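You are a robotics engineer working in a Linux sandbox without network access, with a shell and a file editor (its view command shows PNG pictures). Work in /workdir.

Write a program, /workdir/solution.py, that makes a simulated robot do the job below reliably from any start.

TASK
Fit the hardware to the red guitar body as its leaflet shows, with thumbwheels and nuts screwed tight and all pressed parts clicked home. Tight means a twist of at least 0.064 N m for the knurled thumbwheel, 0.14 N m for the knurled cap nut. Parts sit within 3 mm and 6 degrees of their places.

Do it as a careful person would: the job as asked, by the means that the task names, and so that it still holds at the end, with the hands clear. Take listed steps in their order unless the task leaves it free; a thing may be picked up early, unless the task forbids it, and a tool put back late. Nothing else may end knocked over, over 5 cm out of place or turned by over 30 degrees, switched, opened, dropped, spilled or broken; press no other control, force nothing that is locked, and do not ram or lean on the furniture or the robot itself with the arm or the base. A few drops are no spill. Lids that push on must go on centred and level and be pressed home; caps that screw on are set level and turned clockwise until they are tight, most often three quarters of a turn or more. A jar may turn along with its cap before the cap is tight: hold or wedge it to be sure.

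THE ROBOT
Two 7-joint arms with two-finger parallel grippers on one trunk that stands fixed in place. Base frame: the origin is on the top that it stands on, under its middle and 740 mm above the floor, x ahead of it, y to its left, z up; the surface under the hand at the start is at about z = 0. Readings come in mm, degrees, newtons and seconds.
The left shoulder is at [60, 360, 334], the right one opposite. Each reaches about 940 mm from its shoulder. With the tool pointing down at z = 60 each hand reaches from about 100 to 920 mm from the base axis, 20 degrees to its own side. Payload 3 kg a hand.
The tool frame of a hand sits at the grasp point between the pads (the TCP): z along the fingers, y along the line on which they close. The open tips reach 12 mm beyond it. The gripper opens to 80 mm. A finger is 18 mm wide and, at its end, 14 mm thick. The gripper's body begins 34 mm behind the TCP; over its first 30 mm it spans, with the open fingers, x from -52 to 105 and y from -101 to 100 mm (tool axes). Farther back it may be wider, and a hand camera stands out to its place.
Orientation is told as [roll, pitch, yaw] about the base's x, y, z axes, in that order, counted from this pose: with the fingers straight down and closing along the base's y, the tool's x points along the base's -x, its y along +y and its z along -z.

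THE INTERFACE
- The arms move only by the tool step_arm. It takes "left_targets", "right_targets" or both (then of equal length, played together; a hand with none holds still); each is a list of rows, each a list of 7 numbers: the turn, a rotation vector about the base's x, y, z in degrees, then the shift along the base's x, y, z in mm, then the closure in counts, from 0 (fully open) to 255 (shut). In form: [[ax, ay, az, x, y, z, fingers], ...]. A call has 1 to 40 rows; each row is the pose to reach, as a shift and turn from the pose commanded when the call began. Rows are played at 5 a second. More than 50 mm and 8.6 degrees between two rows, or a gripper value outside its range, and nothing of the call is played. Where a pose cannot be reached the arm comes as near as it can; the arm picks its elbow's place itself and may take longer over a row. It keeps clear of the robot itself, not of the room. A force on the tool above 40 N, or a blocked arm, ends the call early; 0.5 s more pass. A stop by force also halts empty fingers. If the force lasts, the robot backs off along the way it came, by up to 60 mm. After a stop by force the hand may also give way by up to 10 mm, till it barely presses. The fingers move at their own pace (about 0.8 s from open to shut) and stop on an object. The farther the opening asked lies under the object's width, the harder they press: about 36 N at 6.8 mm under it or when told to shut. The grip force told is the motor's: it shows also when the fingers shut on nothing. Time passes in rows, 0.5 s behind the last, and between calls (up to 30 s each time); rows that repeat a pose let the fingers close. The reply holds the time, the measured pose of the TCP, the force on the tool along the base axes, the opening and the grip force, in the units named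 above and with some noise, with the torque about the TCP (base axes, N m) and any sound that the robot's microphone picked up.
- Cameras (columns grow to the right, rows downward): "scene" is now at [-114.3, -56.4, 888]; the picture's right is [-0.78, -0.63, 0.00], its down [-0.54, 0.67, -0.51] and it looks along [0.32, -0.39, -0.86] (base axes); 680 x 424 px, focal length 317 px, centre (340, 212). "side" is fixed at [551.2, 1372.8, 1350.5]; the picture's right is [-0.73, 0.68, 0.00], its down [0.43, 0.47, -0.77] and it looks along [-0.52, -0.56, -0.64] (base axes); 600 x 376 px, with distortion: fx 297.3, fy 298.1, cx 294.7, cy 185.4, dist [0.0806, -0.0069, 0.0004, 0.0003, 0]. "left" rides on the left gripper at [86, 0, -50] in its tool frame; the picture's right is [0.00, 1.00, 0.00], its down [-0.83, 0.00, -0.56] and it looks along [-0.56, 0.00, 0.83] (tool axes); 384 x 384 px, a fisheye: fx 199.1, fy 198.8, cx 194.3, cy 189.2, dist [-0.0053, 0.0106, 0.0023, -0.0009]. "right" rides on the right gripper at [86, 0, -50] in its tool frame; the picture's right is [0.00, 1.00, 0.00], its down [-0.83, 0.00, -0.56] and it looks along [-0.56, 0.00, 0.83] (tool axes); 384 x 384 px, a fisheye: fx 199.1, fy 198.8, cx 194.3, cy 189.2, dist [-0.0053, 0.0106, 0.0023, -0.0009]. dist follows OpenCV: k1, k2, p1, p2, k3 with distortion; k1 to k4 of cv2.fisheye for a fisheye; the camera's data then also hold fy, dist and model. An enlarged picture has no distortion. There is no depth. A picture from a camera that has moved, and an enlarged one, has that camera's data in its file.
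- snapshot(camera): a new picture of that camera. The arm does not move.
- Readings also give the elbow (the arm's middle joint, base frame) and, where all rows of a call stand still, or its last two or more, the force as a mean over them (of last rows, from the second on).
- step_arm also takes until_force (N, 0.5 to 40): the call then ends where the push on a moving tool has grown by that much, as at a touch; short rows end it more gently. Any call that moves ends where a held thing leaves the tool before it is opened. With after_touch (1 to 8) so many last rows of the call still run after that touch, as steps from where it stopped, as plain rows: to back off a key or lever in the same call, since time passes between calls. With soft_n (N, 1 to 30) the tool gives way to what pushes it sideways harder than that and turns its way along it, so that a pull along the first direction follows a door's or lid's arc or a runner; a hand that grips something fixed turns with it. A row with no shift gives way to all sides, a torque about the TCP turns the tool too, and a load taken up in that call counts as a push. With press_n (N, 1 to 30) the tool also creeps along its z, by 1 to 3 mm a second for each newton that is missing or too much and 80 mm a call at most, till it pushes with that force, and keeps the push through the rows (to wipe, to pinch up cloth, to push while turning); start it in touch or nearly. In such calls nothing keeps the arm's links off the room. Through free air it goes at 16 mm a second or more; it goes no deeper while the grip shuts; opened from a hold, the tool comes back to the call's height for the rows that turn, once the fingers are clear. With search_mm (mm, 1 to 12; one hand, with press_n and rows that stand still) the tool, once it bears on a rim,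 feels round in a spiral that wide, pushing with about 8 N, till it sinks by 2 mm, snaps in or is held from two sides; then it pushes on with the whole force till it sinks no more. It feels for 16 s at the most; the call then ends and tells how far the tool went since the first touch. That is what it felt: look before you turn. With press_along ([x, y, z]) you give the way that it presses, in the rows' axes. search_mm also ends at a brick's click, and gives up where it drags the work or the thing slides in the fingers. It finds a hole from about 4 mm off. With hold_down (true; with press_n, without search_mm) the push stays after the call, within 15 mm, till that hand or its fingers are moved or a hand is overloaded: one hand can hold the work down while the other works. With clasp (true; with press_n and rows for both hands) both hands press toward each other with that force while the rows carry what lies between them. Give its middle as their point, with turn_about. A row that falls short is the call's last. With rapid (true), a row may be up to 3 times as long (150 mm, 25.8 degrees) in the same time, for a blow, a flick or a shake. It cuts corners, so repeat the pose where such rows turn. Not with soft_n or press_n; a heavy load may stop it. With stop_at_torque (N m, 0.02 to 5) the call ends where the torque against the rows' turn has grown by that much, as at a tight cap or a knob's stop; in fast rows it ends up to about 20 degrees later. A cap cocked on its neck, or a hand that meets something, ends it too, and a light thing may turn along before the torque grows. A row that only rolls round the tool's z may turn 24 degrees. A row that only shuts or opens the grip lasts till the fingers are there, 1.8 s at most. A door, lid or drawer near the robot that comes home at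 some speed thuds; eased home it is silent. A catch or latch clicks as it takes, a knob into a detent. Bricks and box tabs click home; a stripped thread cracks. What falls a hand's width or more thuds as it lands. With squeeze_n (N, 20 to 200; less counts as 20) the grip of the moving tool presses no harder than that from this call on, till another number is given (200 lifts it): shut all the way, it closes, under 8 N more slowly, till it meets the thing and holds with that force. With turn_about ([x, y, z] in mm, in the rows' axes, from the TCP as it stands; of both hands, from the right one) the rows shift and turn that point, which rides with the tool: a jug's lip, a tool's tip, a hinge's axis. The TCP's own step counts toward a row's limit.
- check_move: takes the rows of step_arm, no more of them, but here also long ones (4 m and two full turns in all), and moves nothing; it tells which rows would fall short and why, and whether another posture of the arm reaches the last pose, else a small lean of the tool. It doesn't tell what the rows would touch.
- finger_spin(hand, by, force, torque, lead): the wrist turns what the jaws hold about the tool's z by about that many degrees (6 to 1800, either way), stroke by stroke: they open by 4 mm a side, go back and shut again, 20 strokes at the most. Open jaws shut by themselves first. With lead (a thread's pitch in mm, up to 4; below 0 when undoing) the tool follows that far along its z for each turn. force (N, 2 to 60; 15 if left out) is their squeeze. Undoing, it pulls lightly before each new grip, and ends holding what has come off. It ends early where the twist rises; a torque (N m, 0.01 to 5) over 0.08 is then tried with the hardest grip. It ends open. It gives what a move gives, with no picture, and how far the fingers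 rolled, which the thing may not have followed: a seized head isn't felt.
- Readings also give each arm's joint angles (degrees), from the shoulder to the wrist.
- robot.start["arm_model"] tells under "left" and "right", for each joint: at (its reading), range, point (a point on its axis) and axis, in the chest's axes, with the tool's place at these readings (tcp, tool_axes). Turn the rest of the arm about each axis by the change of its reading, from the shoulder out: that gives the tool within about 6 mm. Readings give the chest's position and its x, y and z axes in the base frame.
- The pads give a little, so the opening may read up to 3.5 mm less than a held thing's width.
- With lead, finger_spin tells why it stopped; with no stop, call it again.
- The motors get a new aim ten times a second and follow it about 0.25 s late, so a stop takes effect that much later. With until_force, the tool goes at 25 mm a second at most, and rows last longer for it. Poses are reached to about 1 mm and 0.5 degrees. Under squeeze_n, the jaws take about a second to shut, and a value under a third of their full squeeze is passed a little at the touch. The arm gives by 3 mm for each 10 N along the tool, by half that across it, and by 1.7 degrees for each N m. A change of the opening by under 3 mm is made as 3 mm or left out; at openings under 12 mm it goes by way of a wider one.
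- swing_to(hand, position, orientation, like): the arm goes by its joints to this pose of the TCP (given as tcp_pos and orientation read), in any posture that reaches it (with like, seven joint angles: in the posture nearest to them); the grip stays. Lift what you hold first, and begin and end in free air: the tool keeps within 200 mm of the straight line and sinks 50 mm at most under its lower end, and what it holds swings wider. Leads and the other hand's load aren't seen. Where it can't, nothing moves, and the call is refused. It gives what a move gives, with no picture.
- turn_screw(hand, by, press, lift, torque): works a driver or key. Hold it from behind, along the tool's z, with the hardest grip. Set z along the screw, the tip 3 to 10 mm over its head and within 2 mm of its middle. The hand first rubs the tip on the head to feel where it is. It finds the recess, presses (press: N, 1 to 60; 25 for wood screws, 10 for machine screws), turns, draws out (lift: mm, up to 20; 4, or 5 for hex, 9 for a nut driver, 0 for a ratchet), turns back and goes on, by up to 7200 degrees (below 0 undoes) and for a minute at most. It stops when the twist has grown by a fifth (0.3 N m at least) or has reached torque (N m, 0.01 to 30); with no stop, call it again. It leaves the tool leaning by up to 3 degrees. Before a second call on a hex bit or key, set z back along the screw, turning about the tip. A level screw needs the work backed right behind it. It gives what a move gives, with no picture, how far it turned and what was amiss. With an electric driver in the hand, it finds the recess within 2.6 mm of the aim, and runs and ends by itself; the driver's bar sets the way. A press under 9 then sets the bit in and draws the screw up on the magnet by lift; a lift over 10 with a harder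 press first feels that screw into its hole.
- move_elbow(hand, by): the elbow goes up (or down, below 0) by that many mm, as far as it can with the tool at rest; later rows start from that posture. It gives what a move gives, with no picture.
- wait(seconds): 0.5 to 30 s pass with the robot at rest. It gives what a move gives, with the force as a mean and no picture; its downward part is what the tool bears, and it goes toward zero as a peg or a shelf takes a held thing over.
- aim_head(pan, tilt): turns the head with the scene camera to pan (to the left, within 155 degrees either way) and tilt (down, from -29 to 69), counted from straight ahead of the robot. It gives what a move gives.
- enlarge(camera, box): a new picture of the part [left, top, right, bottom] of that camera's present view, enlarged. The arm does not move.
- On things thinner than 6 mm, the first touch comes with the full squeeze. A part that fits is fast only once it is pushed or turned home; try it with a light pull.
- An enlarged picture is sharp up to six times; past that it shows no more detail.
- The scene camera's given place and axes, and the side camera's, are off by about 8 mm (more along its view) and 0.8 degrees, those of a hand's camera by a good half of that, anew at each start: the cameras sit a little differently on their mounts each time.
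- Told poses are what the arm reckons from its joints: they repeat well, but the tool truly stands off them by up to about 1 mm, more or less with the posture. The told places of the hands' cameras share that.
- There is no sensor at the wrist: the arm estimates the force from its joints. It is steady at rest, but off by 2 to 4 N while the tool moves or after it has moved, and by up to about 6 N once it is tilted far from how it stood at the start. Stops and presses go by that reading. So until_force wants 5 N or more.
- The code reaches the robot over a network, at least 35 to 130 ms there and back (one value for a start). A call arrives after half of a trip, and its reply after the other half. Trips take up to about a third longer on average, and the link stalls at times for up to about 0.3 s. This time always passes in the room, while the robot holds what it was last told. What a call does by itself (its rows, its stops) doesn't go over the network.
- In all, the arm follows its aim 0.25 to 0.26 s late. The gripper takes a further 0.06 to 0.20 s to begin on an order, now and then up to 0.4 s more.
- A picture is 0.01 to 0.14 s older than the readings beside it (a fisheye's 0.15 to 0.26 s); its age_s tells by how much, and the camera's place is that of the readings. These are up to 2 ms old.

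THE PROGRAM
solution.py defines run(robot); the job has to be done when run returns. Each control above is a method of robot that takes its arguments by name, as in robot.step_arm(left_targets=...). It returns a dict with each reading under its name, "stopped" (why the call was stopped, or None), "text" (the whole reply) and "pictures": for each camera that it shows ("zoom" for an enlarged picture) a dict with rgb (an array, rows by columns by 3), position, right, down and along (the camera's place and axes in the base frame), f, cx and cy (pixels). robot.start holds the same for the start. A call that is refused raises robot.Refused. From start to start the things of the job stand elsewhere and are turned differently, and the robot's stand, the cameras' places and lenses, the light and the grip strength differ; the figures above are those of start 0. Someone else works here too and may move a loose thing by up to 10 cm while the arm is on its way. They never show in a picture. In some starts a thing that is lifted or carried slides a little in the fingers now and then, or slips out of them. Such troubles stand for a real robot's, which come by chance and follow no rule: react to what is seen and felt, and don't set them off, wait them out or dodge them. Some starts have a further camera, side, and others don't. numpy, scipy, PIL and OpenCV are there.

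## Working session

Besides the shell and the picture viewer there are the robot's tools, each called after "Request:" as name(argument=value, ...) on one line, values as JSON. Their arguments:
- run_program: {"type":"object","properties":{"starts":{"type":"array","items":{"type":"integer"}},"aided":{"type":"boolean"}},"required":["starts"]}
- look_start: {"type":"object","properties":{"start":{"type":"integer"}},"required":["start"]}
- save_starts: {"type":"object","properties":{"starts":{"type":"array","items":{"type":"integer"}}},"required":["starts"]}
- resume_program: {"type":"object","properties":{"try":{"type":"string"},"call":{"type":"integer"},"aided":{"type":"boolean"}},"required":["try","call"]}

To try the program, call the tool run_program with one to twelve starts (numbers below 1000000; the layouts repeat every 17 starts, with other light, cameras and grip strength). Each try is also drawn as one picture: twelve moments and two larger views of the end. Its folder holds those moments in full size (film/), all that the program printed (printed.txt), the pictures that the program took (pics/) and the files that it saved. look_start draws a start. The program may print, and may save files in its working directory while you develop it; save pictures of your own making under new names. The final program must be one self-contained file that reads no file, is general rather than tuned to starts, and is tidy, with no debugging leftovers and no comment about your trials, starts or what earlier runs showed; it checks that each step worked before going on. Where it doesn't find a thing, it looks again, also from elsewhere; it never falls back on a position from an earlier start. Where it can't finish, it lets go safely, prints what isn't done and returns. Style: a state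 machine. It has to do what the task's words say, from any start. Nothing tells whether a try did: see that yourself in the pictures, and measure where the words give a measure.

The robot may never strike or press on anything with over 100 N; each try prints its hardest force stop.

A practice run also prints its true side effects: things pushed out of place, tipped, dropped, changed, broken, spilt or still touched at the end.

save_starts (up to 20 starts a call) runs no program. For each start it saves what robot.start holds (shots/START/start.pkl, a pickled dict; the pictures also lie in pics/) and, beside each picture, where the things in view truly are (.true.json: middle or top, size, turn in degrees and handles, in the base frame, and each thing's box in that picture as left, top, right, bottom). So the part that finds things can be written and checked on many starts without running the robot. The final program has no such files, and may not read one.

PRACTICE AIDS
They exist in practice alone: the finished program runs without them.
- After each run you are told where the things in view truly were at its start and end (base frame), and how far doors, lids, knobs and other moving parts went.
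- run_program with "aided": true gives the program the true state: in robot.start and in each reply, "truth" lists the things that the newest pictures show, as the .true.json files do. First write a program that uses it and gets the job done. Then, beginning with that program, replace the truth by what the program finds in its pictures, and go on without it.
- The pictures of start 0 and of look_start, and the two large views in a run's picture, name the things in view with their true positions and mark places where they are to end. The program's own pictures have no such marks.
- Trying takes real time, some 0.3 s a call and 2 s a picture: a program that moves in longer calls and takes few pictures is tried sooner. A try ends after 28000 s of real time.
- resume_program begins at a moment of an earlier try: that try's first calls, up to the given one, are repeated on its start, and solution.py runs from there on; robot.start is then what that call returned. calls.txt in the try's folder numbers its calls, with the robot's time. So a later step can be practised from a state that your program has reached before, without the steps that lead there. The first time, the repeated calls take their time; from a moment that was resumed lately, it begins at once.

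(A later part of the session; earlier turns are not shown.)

```bash
cd /workdir; ls; wc -l src/*.py
```

```text
dev
pics
runs
shots
solution.py
src
src_v1
start0
   73 src/00_head.py
   97 src/10_kin.py
  150 src/20_shape.py
  185 src/25_parts.py
  100 src/30_room.py
  208 src/40_view.py
  131 src/45_search.py
  281 src/50_arm.py
  271 src/60_grasp.py
  422 src/70_job.py
 1918 total
```

```bash
cd /workdir; cat src/00_head.py src/10_kin.py src/20_shape.py
```

```text
"""Fits the hardware to the red guitar body in the order of its leaflet.

Lengths are in mm and angles in degrees. Poses are 4 x 4 matrices in the robot's base frame.
"""
import itertools
from collections import Counter
from dataclasses import dataclass, field, replace
from enum import Enum
from functools import cache, cached_property, partial

import cv2
import numpy as np
from scipy.optimize import least_squares
from scipy.spatial.transform import Rotation

UP = np.array([0.0, 0.0, 1.0])
FINGERS_DOWN = np.diag([-1.0, 1.0, -1.0, 1.0])


class Setback(Exception):
    """A step did not work; the state machine decides how to go on."""


def pose(x=0.0, y=0.0, z=0.0, yaw=0.0, pitch=0.0, roll=0.0):
    angles = np.radians((yaw, pitch, roll))
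    (a, c, e), (b, d, f) = np.cos(angles).tolist(), np.sin(angles).tolist()
    return np.array([[a * c, a * d * f - b * e, a * d * e + b * f, x], [b * c, b * d * f + a * e, b * d * e - a * f, y],
                     [-d, c * f, c * e, z], [0, 0, 0, 1]])


def twist(v):
    """The pose given by a shift and a rotation vector."""
    T = np.eye(4)
    T[:3, :3] = cv2.Rodrigues(np.radians(np.asarray(v[3:], float)))[0]
    T[:3, 3] = v[:3]
    return T


def inverse(T):
    return np.linalg.inv(T)


def carry(T, points):
    """Points of a frame, seen from outside it; T may be a stack of poses."""
    return points @ np.swapaxes(T[..., :3, :3], -1, -2) + (T[..., None, :3, 3] if T.ndim > 2 else T[:3, 3])


def raised(T, height):
    return pose(z=height) @ T


def heading(T):
    return np.degrees(np.arctan2(T[1, 0], T[0, 0]))


def lean(T):
    return np.degrees(np.arccos(np.clip(T[2, 2], -1, 1)))


def turn_between(A, B):
    return Rotation.from_matrix(B[:3, :3] @ A[:3, :3].T).as_rotvec(degrees=True)


def apart(A, B):
    return np.linalg.norm(A[:2, 3] - B[:2, 3])


def unit(v):
    return v / np.maximum(np.linalg.norm(v, axis=-1, keepdims=True), 1e-9)


def dot(a, b):
    return (a * b).sum(-1)


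# ---------------------------------------------------------------------------------- kinematics

class Kinematics:
    """One arm as a chain of links; joint angles are given as the robot reads them."""

    LINKS = ((0, 0, 0), (0, 0, -90), (0, 316, 90), (82.5, 0, 90), (-82.5, 384, -90), (0, 0, 90), (88, 0, 90))
    TOOL = pose(z=207, yaw=135)
    SIGNS = {"right": (1, 1, 1, -1, 1, -1, 1), "left": (-1, 1, -1, -1, -1, -1, -1)}
    OFFSET = np.array((0, 0, 0, 0, 0, 180, 45))
    # Balls that cover the arm: link, centre in that link's frame, radius.
    BALLS = np.array([
        (0, 0, 0, -284, 85), (0, -70, 0, -284, 85), (0, 0, 0, -214, 70), (1, 0, 0, -164, 60), (1, 0, -20, -104, 60),
        (1, 0, -55, -44, 60), (1, 0, -72, 0, 62), (2, 0, 0, 72, 62), (2, 0, 0, 0, 60), (2, 0, -51, 50, 60),
        (2, 0, -106, 20, 60), (2, 0, -166, 0, 60), (3, 0, 0, -90, 60), (3, 40, 25, -45, 60), (3, 82, 55, 0, 62),
        (4, 0, 0, 55, 62), (4, 0, 0, 0, 60), (4, -42, 45, 25, 60), (4, -82, 90, 0, 60), (5, 0, 0, -234, 58),
        (5, 0, 30, -184, 50), (5, 0, 75, -134, 35), (5, 0, 85, -79, 38), (5, 0, 80, 0, 55), (5, 0, 35, 0, 52),
        (6, 0, 0, 5, 52), (6, 44, 14, 0, 52), (6, 88, 39, 0, 50), (6, 88, -11, 0, 50), (7, 0, 0, 76, 46)], float)

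    def __init__(self, start, side):
        model = start["arm_model"][side]
        chest = np.eye(4)
        chest[:3, :3], chest[:3, 3] = np.transpose(start["chest axes"]), start["chest position"]
        self.shoulder = chest @ pose(*model["point"][0])
        self.low, self.high = np.transpose(model["range"])
        self.sign = np.array(self.SIGNS[side])
        self.links = [pose(roll=roll) @ pose(x=a, z=d) for a, d, roll in self.LINKS]

    def frames(self, q):
        """The frames of the foot, the seven links and the tool for each row of joint angles."""
        angle = np.radians(np.atleast_2d(q) * self.sign + self.OFFSET)
        turns = np.tile(np.eye(4), (*angle.shape, 1, 1))
        turns[..., 0, 0] = turns[..., 1, 1] = np.cos(angle)
        turns[..., 1, 0], turns[..., 0, 1] = np.sin(angle), -np.sin(angle)
        chain = [np.tile(self.shoulder, (len(angle), 1, 1))]
        for joint, link in enumerate(self.links):
            chain.append(chain[-1] @ link @ turns[:, joint])
        return np.stack(chain + [chain[-1] @ self.TOOL], 1)

    def balls(self, frames):
        T = frames[:, self.BALLS[:, 0].astype(int)]
        return np.einsum("nkij,kj->nki", T[..., :3, :3], self.BALLS[:, 1:4]) + T[..., :3, 3]

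    def room_to_limits(self, q):
        return np.minimum(q - self.low, self.high - q).min(-1)

    def reach(self, tools):
        """Roughly how far each of a stack of tool poses lies within the arm's reach, both near and far."""
        to_shoulder = self.shoulder[:3, 3] - (tools @ inverse(self.TOOL))[:, :3, 3]
        square = dot(to_shoulder, to_shoulder)
        across = np.linalg.norm(np.cross(to_shoulder, tools[:, :3, 2]), axis=1)
        return np.minimum(708 - np.sqrt(square + 88 ** 2 - 176 * across), np.sqrt(square + 88 ** 2 - 140 * across) - 205)

    def postures(self, T, step=2.0):
        """All postures that reach a tool pose, sampled along the last joint."""
        flange = inverse(self.shoulder) @ T @ inverse(self.TOOL)
        x7, y7, z7, origin = flange[:3].T
        last = np.arange(self.low[6], self.high[6], step)
        a7 = np.radians(np.tile(last, 4) * self.sign[6] + self.OFFSET[6])[:, None]
        wrist_way, shoulder_way = np.repeat([[1, 1, -1, -1], [1, -1, 1, -1]], len(last), 1)
        x6, z6 = np.cos(a7) * x7 - np.sin(a7) * y7, np.sin(a7) * x7 + np.cos(a7) * y7
        back = 88 * x6 - origin
        upper, fore = np.hypot(316, 82.5), np.hypot(384, 82.5)
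        with np.errstate(invalid="ignore"):
            inner = np.arccos((upper ** 2 + fore ** 2 - dot(back, back)) / (2 * upper * fore))
            a4 = inner - np.pi - np.arctan(82.5 / 316) - np.arctan(82.5 / 384)
            c, s = np.cos(a4)[:, None], np.sin(a4)[:, None]
            across, along = 82.5 - 82.5 * c - 316 * s, 82.5 * s - 316 * c - 384
            u, v = dot(back, x6), -back @ z7
            a6 = np.arctan2(u, v) + wrist_way * np.arccos(along[:, 0] / np.hypot(u, v))
            z5 = np.sin(a6)[:, None] * x6 - np.cos(a6)[:, None] * z7
            x5 = np.cos(a6)[:, None] * x6 + np.sin(a6)[:, None] * z7
            x4 = (back - along * z5) / across
            a5 = np.arctan2(-dot(x5, np.cross(x4, z5)), dot(x5, x4))
            x3, z3 = c * x4 - s * z5, s * x4 + c * z5
            a2 = shoulder_way * np.arccos(np.clip(z3[:, 2], -1, 1))
            a1 = np.arctan2(shoulder_way * z3[:, 1], shoulder_way * z3[:, 0])
            x2 = np.c_[np.cos(a1) * np.cos(a2), np.sin(a1) * np.cos(a2), -np.sin(a2)]
            a3 = np.arctan2(x3[:, 1] * np.cos(a1) - x3[:, 0] * np.sin(a1), dot(x3, x2))
            q = (np.degrees(np.c_[a1, a2, a3, a4, a5, a6, a7]) - self.OFFSET) * self.sign
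            middle = (self.low + self.high) / 2
            q = (q - middle + 180) % 360 - 180 + middle
            return q[self.room_to_limits(q) > 2]

    def follow(self, q, T, rounds=6):
        """The postures that the arm comes to when it moves its tool to T by the least joint travel."""
        q = np.array(q, float)
        for _ in range(rounds):
            frames = self.frames(q)
            tool, axes = frames[:, -1], frames[:, 1:8, :3, 2] * self.sign[:, None]
            miss = np.c_[(T[:3, 3] - tool[:, :3, 3]) / 200,
                         Rotation.from_matrix(T[:3, :3] @ np.swapaxes(tool[:, :3, :3], 1, 2)).as_rotvec()]
            J = np.concatenate([np.cross(axes, tool[:, None, :3, 3] - frames[:, 1:8, :3, 3]) / 200, axes], 2)
            step = (J @ np.linalg.solve(np.swapaxes(J, 1, 2) @ J + 1e-4 * np.eye(6), miss[..., None]))[..., 0]
            q += np.degrees(step * np.minimum(1, 0.2 / np.abs(step).max(1, keepdims=True).clip(1e-9)))
        return q, np.linalg.norm(miss, axis=1) * 200 < 1


# ---------------------------------------------------------------------------------- shapes

@dataclass
class Block:
    """An upright prism over a rectangle with rounded corners. With foot == top it is a flat outline."""
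    x: float
    y: float
    length: float
    width: float
    corner: float
    foot: float
    top: float

    def outline(self, spacing=2.0):
        """Points round the block and their outward normals."""
        a, b, r = self.length / 2 - self.corner, self.width / 2 - self.corner, self.corner
        points, normals = [], []
        for quarter in range(4):
            turn = pose(yaw=90 * quarter)[:2, :2]
            count = max(0, int(2 * b / spacing))
            side = np.c_[np.full(count, a + r), (2 * (np.arange(count) + 0.5) / max(count, 1) - 1) * b]
            steps = max(3, int(np.pi * r / 2 / spacing)) if r else 0
            angle = (np.arange(steps) + 0.5) * np.pi / 2 / max(steps, 1)
            arc = np.c_[np.cos(angle), np.sin(angle)]
            points.append(np.r_[side, arc * r + (a, b)] @ turn.T)
            normals.append(np.r_[np.tile((1, 0), (count, 1)), arc] @ turn.T)
            a, b = b, a
        return np.vstack(points) + (self.x, self.y), np.vstack(normals)

    def distance(self, points):
        """Distance from the outline, seen from above; below zero inside it."""
        dx = np.abs(points[..., 0] - self.x) - (self.length / 2 - self.corner)
        dy = np.abs(points[..., 1] - self.y) - (self.width / 2 - self.corner)
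        return np.hypot(np.maximum(dx, 0), np.maximum(dy, 0)) + np.minimum(np.maximum(dx, dy), 0) - self.corner

    def tangent_points(self, eye):
        """Where the block's upright sides turn away from an eye."""
        rim, _ = self.outline(0.4)
        middle = np.array([self.x, self.y]) - eye[:2]
        if self.distance(eye) < 20:
            return []
        sideways = unit(rim - eye[:2]) @ (middle[::-1] * (-1, 1))
        return rim[[sideways.argmin(), sideways.argmax()]]

    def holds(self, points):
        return (self.distance(points) < -0.2) & (points[..., 2] > self.foot) & (points[..., 2] < self.top - 0.2)


@dataclass
class Plate(Block):
    """A block with a free outline, given counterclockwise."""
    corners: tuple = ()

    def outline(self, spacing=2.0):
        points, normals = [], []
        for a, b in zip(self.corners, np.roll(self.corners, -1, 0)):
            count = max(1, round(np.linalg.norm(b - a) / spacing))
            points.append(a + (np.arange(count)[:, None] + 0.5) / count * (b - a))
            normals.append(np.tile(unit(b - a)[::-1] * (1, -1), (count, 1)))
        return np.vstack(points), np.vstack(normals)


def disc(x, y, diameter, foot, top=None):
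    return Block(x, y, diameter, diameter, diameter / 2, foot, foot if top is None else top)


def patch(x, y, length, width, z):
    return Block(x, y, length, width, 0, z, z)


def at_height(points, z):
    return np.c_[points, np.full(len(points), float(z))]


def box_skin(low, high, spacing):
    """Points on the faces of a box."""
    axes = [np.linspace(a, b, int(np.ceil((b - a) / spacing)) + 1) for a, b in zip(low, high)]
    points = np.stack(np.meshgrid(*axes), -1).reshape(-1, 3)
    return points[((points == low) | (points == high)).any(1)]


def hand_boxes(gap):
    """The gripper's body, its camera and, last, its fingers, as boxes in the tool frame."""
    boxes = [((-14, -93, -40), (14, 93, -34)), ((-20, -102, -160), (20, 102, -40)), ((-32, -45, -115), (32, 45, -75)),
             ((-52, -18, -90), (-20, 18, -45)), ((20, -14, -100), (105, 14, -58)), ((72, -14, -85), (95, 14, -48.7))]
    for half_width, inner, outer, back, front in ((9, 0, 14.5, -6, 12), (9, 8, 20, -14, -6), (10, 10, 27, -34, -14)):
        boxes.append(((-half_width, gap / 2 + inner, back), (half_width, gap / 2 + outer, front)))
        boxes.append(((-half_width, -gap / 2 - outer, back), (half_width, -gap / 2 - inner, front)))
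    return np.array(boxes, float)


@cache
def hand_skin():
    """Points on one shut finger, and on those faces of the hand and the wrist that may meet something."""
    boxes = hand_boxes(0)
    body = [box_skin(np.maximum(low, (-200, -200, high[2] - 25)), high, 13) for low, high in boxes[:-6]]
    wrist = [at_height(disc(0, 0, 100, 0).outline(15)[0], z) for z in (-110, -160, -210)]
    return np.vstack([box_skin(low, high, 6.1) for low, high in boxes[-6::2]]), np.vstack(body + wrist)


@dataclass
class Shape:
    """A rigid thing: solid blocks, and marks (holes, dots) on them. Its origin lies under its middle."""
    blocks: list
    marks: list = field(default_factory=list)

    def __post_init__(self):
        self.outlines = [(block, *block.outline(max(1.0, min(block.length, block.width, 30) / 12)))
                         for block in self.blocks + self.marks]

    def hides(self, points, eye):
        rays = points[:, None] + np.geomspace(0.6, 90, 30)[:, None] * unit(eye - points)[:, None]
        return np.any([block.holds(rays).any(1) for block in self.blocks] or [np.zeros(len(points))], 0)

    def edges(self, eye):
        """Points and tangents of the edges that an eye sees, all in the shape's own frame."""
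        points, tangents = [], []
        for block, rim, normals in self.outlines:
            along = at_height(normals[:, ::-1] * (-1, 1), 0)
            points.append(at_height(rim, block.top))
            tangents.append(along)
            if block.top > block.foot:
                facing = dot(eye[:2] - rim, normals) > 0
                points.append(at_height(rim[facing], block.foot))
                tangents.append(along[facing])
                if block.corner > 3 and block.top - block.foot > 3:
                    for spot in block.tangent_points(eye):
                        points.append(np.array([(*spot, z) for z in np.arange(block.foot + 1, block.top - 0.9, 1.2)]))
                        tangents.append(np.tile(UP, (len(points[-1]), 1)))
        points, tangents = np.vstack(points), np.vstack(tangents)
        hidden = self.hides(points, eye)
        return points[~hidden], tangents[~hidden]


@dataclass
class Assembly:
    """Shapes that stand on a common floor, and screens that may hide them, each with its pose."""
    members: list
    screens: list

    def edges(self, eye):
        found = [(T, *shape.edges(carry(inverse(T), eye))) for shape, T in self.members]
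        points = np.vstack([carry(T, points) for T, points, _ in found])
        tangents = np.vstack([tangents @ T[:3, :3].T for T, _, tangents in found])
        shown = points[:, 2] > -0.1
        for shape, T in self.members + self.screens:
            shown[shown] = ~shape.hides(carry(inverse(T), points[shown]), carry(inverse(T), eye))
        return points[shown], tangents[shown]
```

```bash
cd /workdir; cat src/25_parts.py src/30_room.py
```

```text
# ---------------------------------------------------------------------------------- the kit

# The guitar's frame lies on its top, in the middle of the bridge pickup's cavity, with y toward the neck.
GUITAR_TOP = 50.0
GUITAR_OUTLINE = np.array([
    (-122, -150), (-94, -163), (-52, -174), (-8, -179), (48, -176), (106, -156), (120, -145), (141, -120), (151, -88),
    (150, -56), (138, -20), (111, 24), (105, 49), (105, 77), (117, 112), (122, 140), (123, 164), (112, 198), (99, 219), (83, 226),
    (67, 221), (59, 202), (56, 176), (44, 164), (36, 178), (28, 184), (-28, 184), (-36, 176), (-43, 152), (-52, 147),
    (-60, 150), (-76, 171), (-88, 180), (-100, 178), (-114, 162), (-121, 130), (-111, 62), (-112, 36), (-120, 10),
    (-144, -34), (-152, -74), (-145, -115)], float)
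GUITAR_CAVITIES = [patch(0, 0, 71.4, 39.4, 0), patch(0, 88, 71.4, 39.4, 0), patch(-78, 78, 27.9, 49.9, 0),
                   patch(-92, -66, 26.9, 141.6, 0), disc(88, 147, 17.4, 0), disc(-42, -142.8, 14.3, 0)]
GUITAR_FIXTURES = Shape(
    [block for x in (-1, 1) for block in (disc(37 * x, -44, 11, 0, 3.2), disc(37 * x, -44, 4, 3.2, 21),
                                          disc(41 * x, -90, 6, 0, 23.3), disc(41 * x, 0, 3, 0, 5.6),
                                          disc(41 * x, 88, 3, 0, 5.6), disc(-92, -66 + 78.5 * x, 3, 0, 3.5))]
    + [block for x, y in ((-65.7, 120), (-64.9, 39)) for block in (disc(x, y, 13, 0, 5), disc(x, y, 3.5, 5, 10))]
    + [disc(x, y, 20.5, -50, -21.5) for x, y in ((-122, 54), (117, 63), (0, -195), (0, 198))])
GUARD_OUTLINE = (
    (51.3, 17.9), (48.9, 22.1), (45.3, 25.1), (41.2, 26.9), (34.9, 27.8), (26.5, 27.1), (3.5, 23.5), (-22.1, 21.9),
    (-29.3, 20.8), (-35.7, 18.7), (-40.9, 15.2), (-44.5, 10.9), (-47.3, 6.2), (-49.8, 0.6), (-51.9, -6.2),
    (-53.4, -12.8), (-53.3, -17.5), (-51.6, -21.1), (-47.9, -23.6), (-40.4, -25.3), (-30, -25.9), (3.7, -25.3),
    (33.2, -27.7), (42, -27.2), (47.8, -25.2), (52.2, -20.1), (54.3, -12.8), (54.7, -5.1), (54.4, 3.2), (53, 12.7))
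POTS = (-57, -19, 19, 57)
SADDLES = np.arange(-2.5, 3)


@dataclass
class Grip:
    """Two faces of a part that the pads can take, `width` apart; on a round part their `length` is 0.

    To fit the part, the fingertips go to the height `tips`, up to `near` mm from the faces' middle.
    A grip without that height serves only to move the part.
    """
    width: float
    length: float
    foot: float
    top: float
    tips: float = None
    near: float = 0.0
    frame: np.ndarray = field(default_factory=pose)

    @cached_property
    def face(self):
        """Points midway between the two faces."""
        return np.array([(x, 0, z) for x in np.linspace(-0.5, 0.5, 1 + int(self.length / 3)) * self.length
                         for z in np.linspace(self.foot, self.top, 5)])


# Colours as they differ from the mat's, on the scale of View.tones: lightness, red over green, green over blue.
STEEL, BLACK, GOLD, CREAM = (0.5, 0.21, -0.05), (-0.4, 0.16, -0.08), (0.1, 0.38, 0.56), (0.5, 0.23, 0.02)
WHITE, NAVY, ORANGE, GLARE = (0.7, 0.2, -0.12), (-0.2, 0.02, -0.28), (-0.1, 0.63, 0.84), (0.6, 0.15, 0.1)


@dataclass(eq=False)
class Kind:
    """A kind of part. It looks the same after each turn by `symmetry` degrees; 0 stands for a round part.

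    It is laid out at the height `rest`. A fingertip can drag it by its `crown`.
    """
    name: str
    colour: tuple
    shape: Shape
    symmetry: int
    grips: list
    rest: float = 0.0
    crown: Block = None

    def turns(self, step=10):
        return range(0, 360, self.symmetry or step)

    @property
    def height(self):
        return max(block.top for block in self.shape.blocks + self.shape.marks)

    @property
    def body(self):
        return max(self.shape.blocks, key=lambda block: block.length * block.width)

    @cached_property
    def probes(self):
        """Points on the part that have its colour."""
        rim, normals = self.body.outline()
        return at_height(rim - min(2.2, self.body.width / 12) * normals, self.body.top)

    @property
    def radius(self):
        return self.body.length / 2

    def distance(self, points):
        """Room to the side of the part or, counted threefold, above it."""
        return np.maximum(self.body.distance(points), 3 * (points[..., 2] - self.height))


def holes(spacing, diameter, z, y=0.0):
    return [disc(side * spacing / 2, y, diameter, z) for side in (-1, 1)]


def pickup(name, colour):
    poles = [disc(x, y, 4.6, 20.6) for x in (-25, 25) for y in (-9, 9)]
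    return Kind(name, colour, Shape([Block(0, 0, 70, 38, 2, 0, 19.6)], poles), 180,
                [Grip(38, 66, 0, 19.6, 13.5, 10), Grip(70, 34, 0, 19.6, frame=pose(yaw=90))], crown=patch(0, 0, 68, 36, 19.6))


TAILPIECE = Kind("tailpiece", GOLD, Shape([Block(0, 0, 102, 19.2, 9.6, 0, 13)], holes(82, 6.5, 13)), 180,
                 [Grip(19, 82, 0, 13, 2, 12)], crown=patch(0, 0, 94, 17, 13))
THUMBWHEEL = Kind("thumbwheel", STEEL, Shape([disc(0, 0, 21, 0, 7)], [disc(0, 0, 5.4, 7)]), 0, [Grip(21, 0, 0, 7, 1.5)])
BRIDGE = Kind("bridge", STEEL, Shape(
    [Block(0, 0, 88.4, 15.2, 7.6, 0, 11)] + [Block(10.4 * k, -0.7 * k, 8.5, 4, 0, 14.4, 14.5) for k in SADDLES],
    holes(74, 4.7, 11) + [patch(10.4 * k, 0, 9.2, 11.5, 11) for k in SADDLES]), 180,
    [Grip(15, 73, 0, 11, 2, 9)], crown=patch(0, 0, 82, 13, 11))
CAP_NUT = Kind("cap nut", GOLD, Shape([disc(0, 0, 17.4, 0, 13.4)]), 0, [Grip(17.5, 0, 0, 13, 3)])
BATTERY = Kind("battery", NAVY, Shape([Block(-1.75, 0, 45, 26, 2, 0, 16.6)], [patch(13.35, 0, 10.8, 22.6, 17)]), 360,
               [Grip(26.5, 42, 0, 17, 11, 6), Grip(48.5, 25, 0, 17, frame=pose(yaw=90))], crown=patch(-2, 0, 43, 24, 17))
BLACK_PICKUP, GOLD_PICKUP = pickup("black pickup", BLACK), pickup("gold pickup", GOLD)
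PICKGUARD = Kind("pickguard", WHITE,
                 Shape([Plate(0, 0, 106, 50, 15, 0, 3, np.array(GUARD_OUTLINE))], holes(81, 4.3, 3, -13)), 360,
                 [Grip(48, 6, -3, 3, -2.5, frame=pose(-16, -1.7, yaw=2))], rest=14)
RING = Kind("pickup ring", CREAM,
            Shape([Block(0, 0, 92, 48, 3, 0, 7)], holes(82, 3.7, 7) + [patch(0, 0, 71.5, 39.4, 7)]), 180,
            [Grip(4.3, 20, 0, 7, 3, frame=pose(y=side * 21.85)) for side in (1, -1)], rest=14)
SWITCH = Kind("toggle switch", CREAM,
              Shape([disc(0, 0, 16, 0, 14), disc(0, 0, 32, 14, 16), disc(0, 0, 15, 16, 25), disc(0, 0, 4, 25, 36)]), 0,
              [Grip(15.5, 0, 16, 25, 17), Grip(4, 0, 25, 36)])
JACK = Kind("output jack", GOLD,
            Shape([disc(0, 0, 13, 0, 14), disc(0, 0, 30, 14, 16), disc(0, 0, 15.7, 16, 25.2)], [disc(0, 0, 5.6, 25.2)]), 0,
            [Grip(16, 0, 16, 25.2, 17)])
PANEL = Kind("control panel", STEEL, Shape(
    [Block(0, 0, 170.6, 34.4, 17.2, 12, 14.2)] + [block for x in POTS for block in (
        disc(x, 0, 23, 0, 12), disc(x, 0, 11.5, 14.2, 16.7), disc(x, 0, 5.3, 16.7, 29.5))], holes(157, 3.4, 14.2)), 180,
    [Grip(43.3, 0, 16.7, 29.5, 17.5, frame=pose(yaw=90)), Grip(34, 90, 4, 14.2)])
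SWITCH_CAP = Kind("switch cap", ORANGE, Shape([disc(0, 0, 10.7, 0, 12.5)], [disc(0, 0, 5, 18)]), 0,
                  [Grip(10.7, 0, 0, 12.5, 4)], rest=22)
KNOB = Kind("knob", BLACK, Shape([disc(0, 0, 19.6, 0, 14)], [disc(0, 0, 12.2, 18.2)]), 0, [Grip(20, 0, 0, 15, 4)],
            crown=disc(0, 0, 12.2, 18.2))


@dataclass(eq=False)
class Part:
    """A part that has been seen, with its pose in the base frame."""
    kind: Kind
    pose: np.ndarray
    score: float = 0.0
    fitted: bool = False


@dataclass(eq=False)
class Seat:
    """A part's place in the guitar's frame, and how the part goes in.

    Counted from the seated height, the part meets its posts or its hole at `entry` and first rests at `catch`.
    It is screwed down to `torque`, or it snaps home under the fingertips at `press`: their x, y, yaw and opening.
    """
    step: int
    kind: Kind
    pose: np.ndarray
    entry: float
    catch: float = 0.0
    torque: float = 0.0
    press: tuple = None
    needs: Kind = None
    part: Part = None
    setbacks: int = 0


def leaflet():
    """The seats in the order of the leaflet's steps."""
    middle = (0, 0, 0, 0)
    return [Seat(2, TAILPIECE, pose(0, -90), 23.3),
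            *(Seat(2, THUMBWHEEL, pose(x, -44, 3.2), 17.8, 3.3, torque=0.09) for x in (37, -37)),
            Seat(3, BRIDGE, pose(0, -44, 10.2), 10.8, needs=THUMBWHEEL),
            *(Seat(3, CAP_NUT, pose(x, -90, 13), 10.3, 6.4, torque=0.19, needs=TAILPIECE) for x in (41, -41)),
            Seat(4, BATTERY, pose(-78, 78, -15.6, yaw=-90), 15.6, 5.3),
            Seat(4, BLACK_PICKUP, pose(0, 0, -11), 11),
            Seat(4, GOLD_PICKUP, pose(0, 88, -11), 11),
            Seat(5, PICKGUARD, pose(-78.3, 79.4, 5, yaw=90.55), 5, 1.8, press=(0, -13, 90, 74), needs=BATTERY),
            Seat(5, RING, pose(0, 0), 8.6, 5.8, press=(0, 0, 90, 74), needs=BLACK_PICKUP),
            Seat(5, RING, pose(0, 88), 8.6, 5.8, press=(0, 0, 90, 74), needs=GOLD_PICKUP),
            Seat(6, SWITCH, pose(88, 147, -14), 14, 1.5, press=middle),
            Seat(6, JACK, pose(-42, -142.8, -14), 14, 1.5, press=middle),
            Seat(6, PANEL, pose(-92, -66, -12, yaw=90), 12, 1.2, press=(0, 0, 90, 30)),
            Seat(7, SWITCH_CAP, pose(88, 147, 11), 12, 2, press=middle, needs=SWITCH),
            *(Seat(7, KNOB, pose(-92, -66 + y, 4.7), 12.8, 1.6, press=middle, needs=PANEL) for y in POTS)]


# ---------------------------------------------------------------------------------- the room

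class Room:
    """The workstation round the guitar: its walls, its two leaflets and all that lies on the bench."""

    BENCH_EDGE = -55
    WALL_AHEAD, WALL_RIGHT = 369, -454                     # in the guitar's frame
    LEAFLETS = ((165.5, -189, 233, 56.5, 345), (79, 499, 1050, 0, 320))   # front, from y, to y, foot, top

    def __init__(self):
        self.guitar = None
        self.parts = []
        self.clutter = []
        self.arm_feet = []
        self.failed_grasps = []

    def distance(self, points, graze=0.0):
        """Distance from the walls, the leaflets on their stands and the robot's camera mast.

        The leaflets' card needs less of a margin than the rest, by `graze`.
        """
        d = np.hypot(points[..., 0] + 15, points[..., 1]) - 65
        if self.guitar is None:
            return d
        x, y, z = np.moveaxis(carry(inverse(self.guitar), points) + (0, 0, GUITAR_TOP), -1, 0)
        d = np.minimum(d, np.minimum(self.WALL_AHEAD - x, y - self.WALL_RIGHT))
        for front, first, last, foot, top in self.LEAFLETS:
            before, beside = (front - x) * 0.866 + (z - foot) * 0.5, np.maximum(first - y, y - last)
            sheet = np.maximum(np.maximum(before, np.maximum(foot - z, z - top)), beside + np.clip(-before - 12, 0, 60))
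            stand = np.maximum(np.maximum(front - x - 0.5, beside - 9.5), 3 * (z - foot))
            d = np.minimum(d, np.minimum(sheet + graze, stand))
        return d

    def from_feet(self, points):
        """Distance from the space round the arms' feet that the robot keeps its hands out of."""
        x, y = (points[..., axis, None] - np.array(self.arm_feet)[:, axis] for axis in (0, 1))
        return np.maximum(np.hypot(x, y) - 104.5, x - 100.5).min(-1)

    def is_free(self, grid, floor, foot_radius=75):
        """Which cells of a plan lie where a part can stand at that height: on the guitar's top, or off it."""
        outline = carry(self.guitar, at_height(GUITAR_OUTLINE, 0))[:, 1::-1] - grid[0, 0, 1::-1]
        cell = grid[1, 0, 0] - grid[0, 0, 0]
        guitar = cv2.fillPoly(np.zeros(grid.shape[:2], np.uint8), [np.round(outline / cell).astype(np.int32)], 1)
        free = (guitar == (floor >= GUITAR_TOP)) & (self.distance(grid) > 0) & (grid[..., 0] > self.BENCH_EDGE)
        for x, y in self.arm_feet:
            free &= np.hypot(grid[..., 0] - x, grid[..., 1] - y) > foot_radius
        for peg in GUITAR_FIXTURES.blocks[-4:]:
            free &= peg.distance(carry(inverse(self.guitar), grid)) > 3
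        return free

    def solids(self, without=None):
        """The corner points of every known solid on the bench."""
        yield carry(self.guitar, at_height(GUITAR_OUTLINE, 0))
        yield from self.clutter
        for shape, T in [(GUITAR_FIXTURES, self.guitar)] + [(p.kind.shape, p.pose) for p in self.parts if p is not without]:
            for block, rim, _ in shape.outlines:
                yield carry(T, at_height(rim, block.top))


class Relief:
    """The heights round a place on the bench, and how far a hand keeps from them."""

    SIZE = 660

    def __init__(self, room, centre, without=None, cell=0.6):
        self.room, self.cell, self.corner = room, cell, centre[:2] - self.SIZE * cell / 2
        heights = np.zeros((self.SIZE, self.SIZE), np.float32)
        for solid in sorted(room.solids(without), key=lambda solid: solid[:, 2].max()):
            cv2.fillPoly(heights, [np.round((solid[:, 1::-1] - self.corner[::-1]) / self.cell).astype(np.int32)],
                         np.ceil(2 * solid[:, 2].max() - 0.1) / 2)
        self.levels = []
        for level in np.unique(heights[heights > 0]):
            solid = (heights >= level).astype(np.uint8)
            outside, inside = (cv2.distanceTransform(mask, cv2.DIST_L2, 5) for mask in (1 - solid, solid))
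            self.levels.append((level, ((outside - inside) * self.cell).ravel()))

    def distance(self, points, floor=True):
        """Room to the side; room above counts threefold, since heights are known better."""
        cells = np.clip(np.round((points[..., :2] - self.corner) / self.cell).astype(int), 0, self.SIZE - 1)
        cells = cells[..., 0] * self.SIZE + cells[..., 1]
        d = np.minimum(self.room.distance(points, graze=4), 8 * points[..., 2] - 3 if floor else np.inf)
        d = np.minimum(d, self.room.from_feet(points) + 20)
        for level, sideways in self.levels:
            d = np.minimum(d, np.maximum(sideways[cells], 3 * (points[..., 2] - level)))
        return d

    def finger_clearance(self, tools, gaps):
        """How far the fingers keep from everything, for each of a stack of tool poses and their openings."""
        finger = hand_skin()[0] + np.multiply.outer(gaps, (0, 0.5, 0))[..., None, :]
        return np.minimum(*(self.distance(carry(tools, finger * (1, side, 1))).min(1) for side in (1, -1)))

    def clearance(self, tools, gaps, part=None):
        """The same for the whole hand. Of a part that it is to take, only the fingers may come near."""
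        body = carry(tools, hand_skin()[1])
        free = np.minimum(self.distance(body), 4 * self.room.from_feet(body))
        if part:
            free = np.minimum(free, part.kind.distance(carry(inverse(part.pose), body)))
        return np.minimum(free.min(1), self.finger_clearance(tools, gaps))
```

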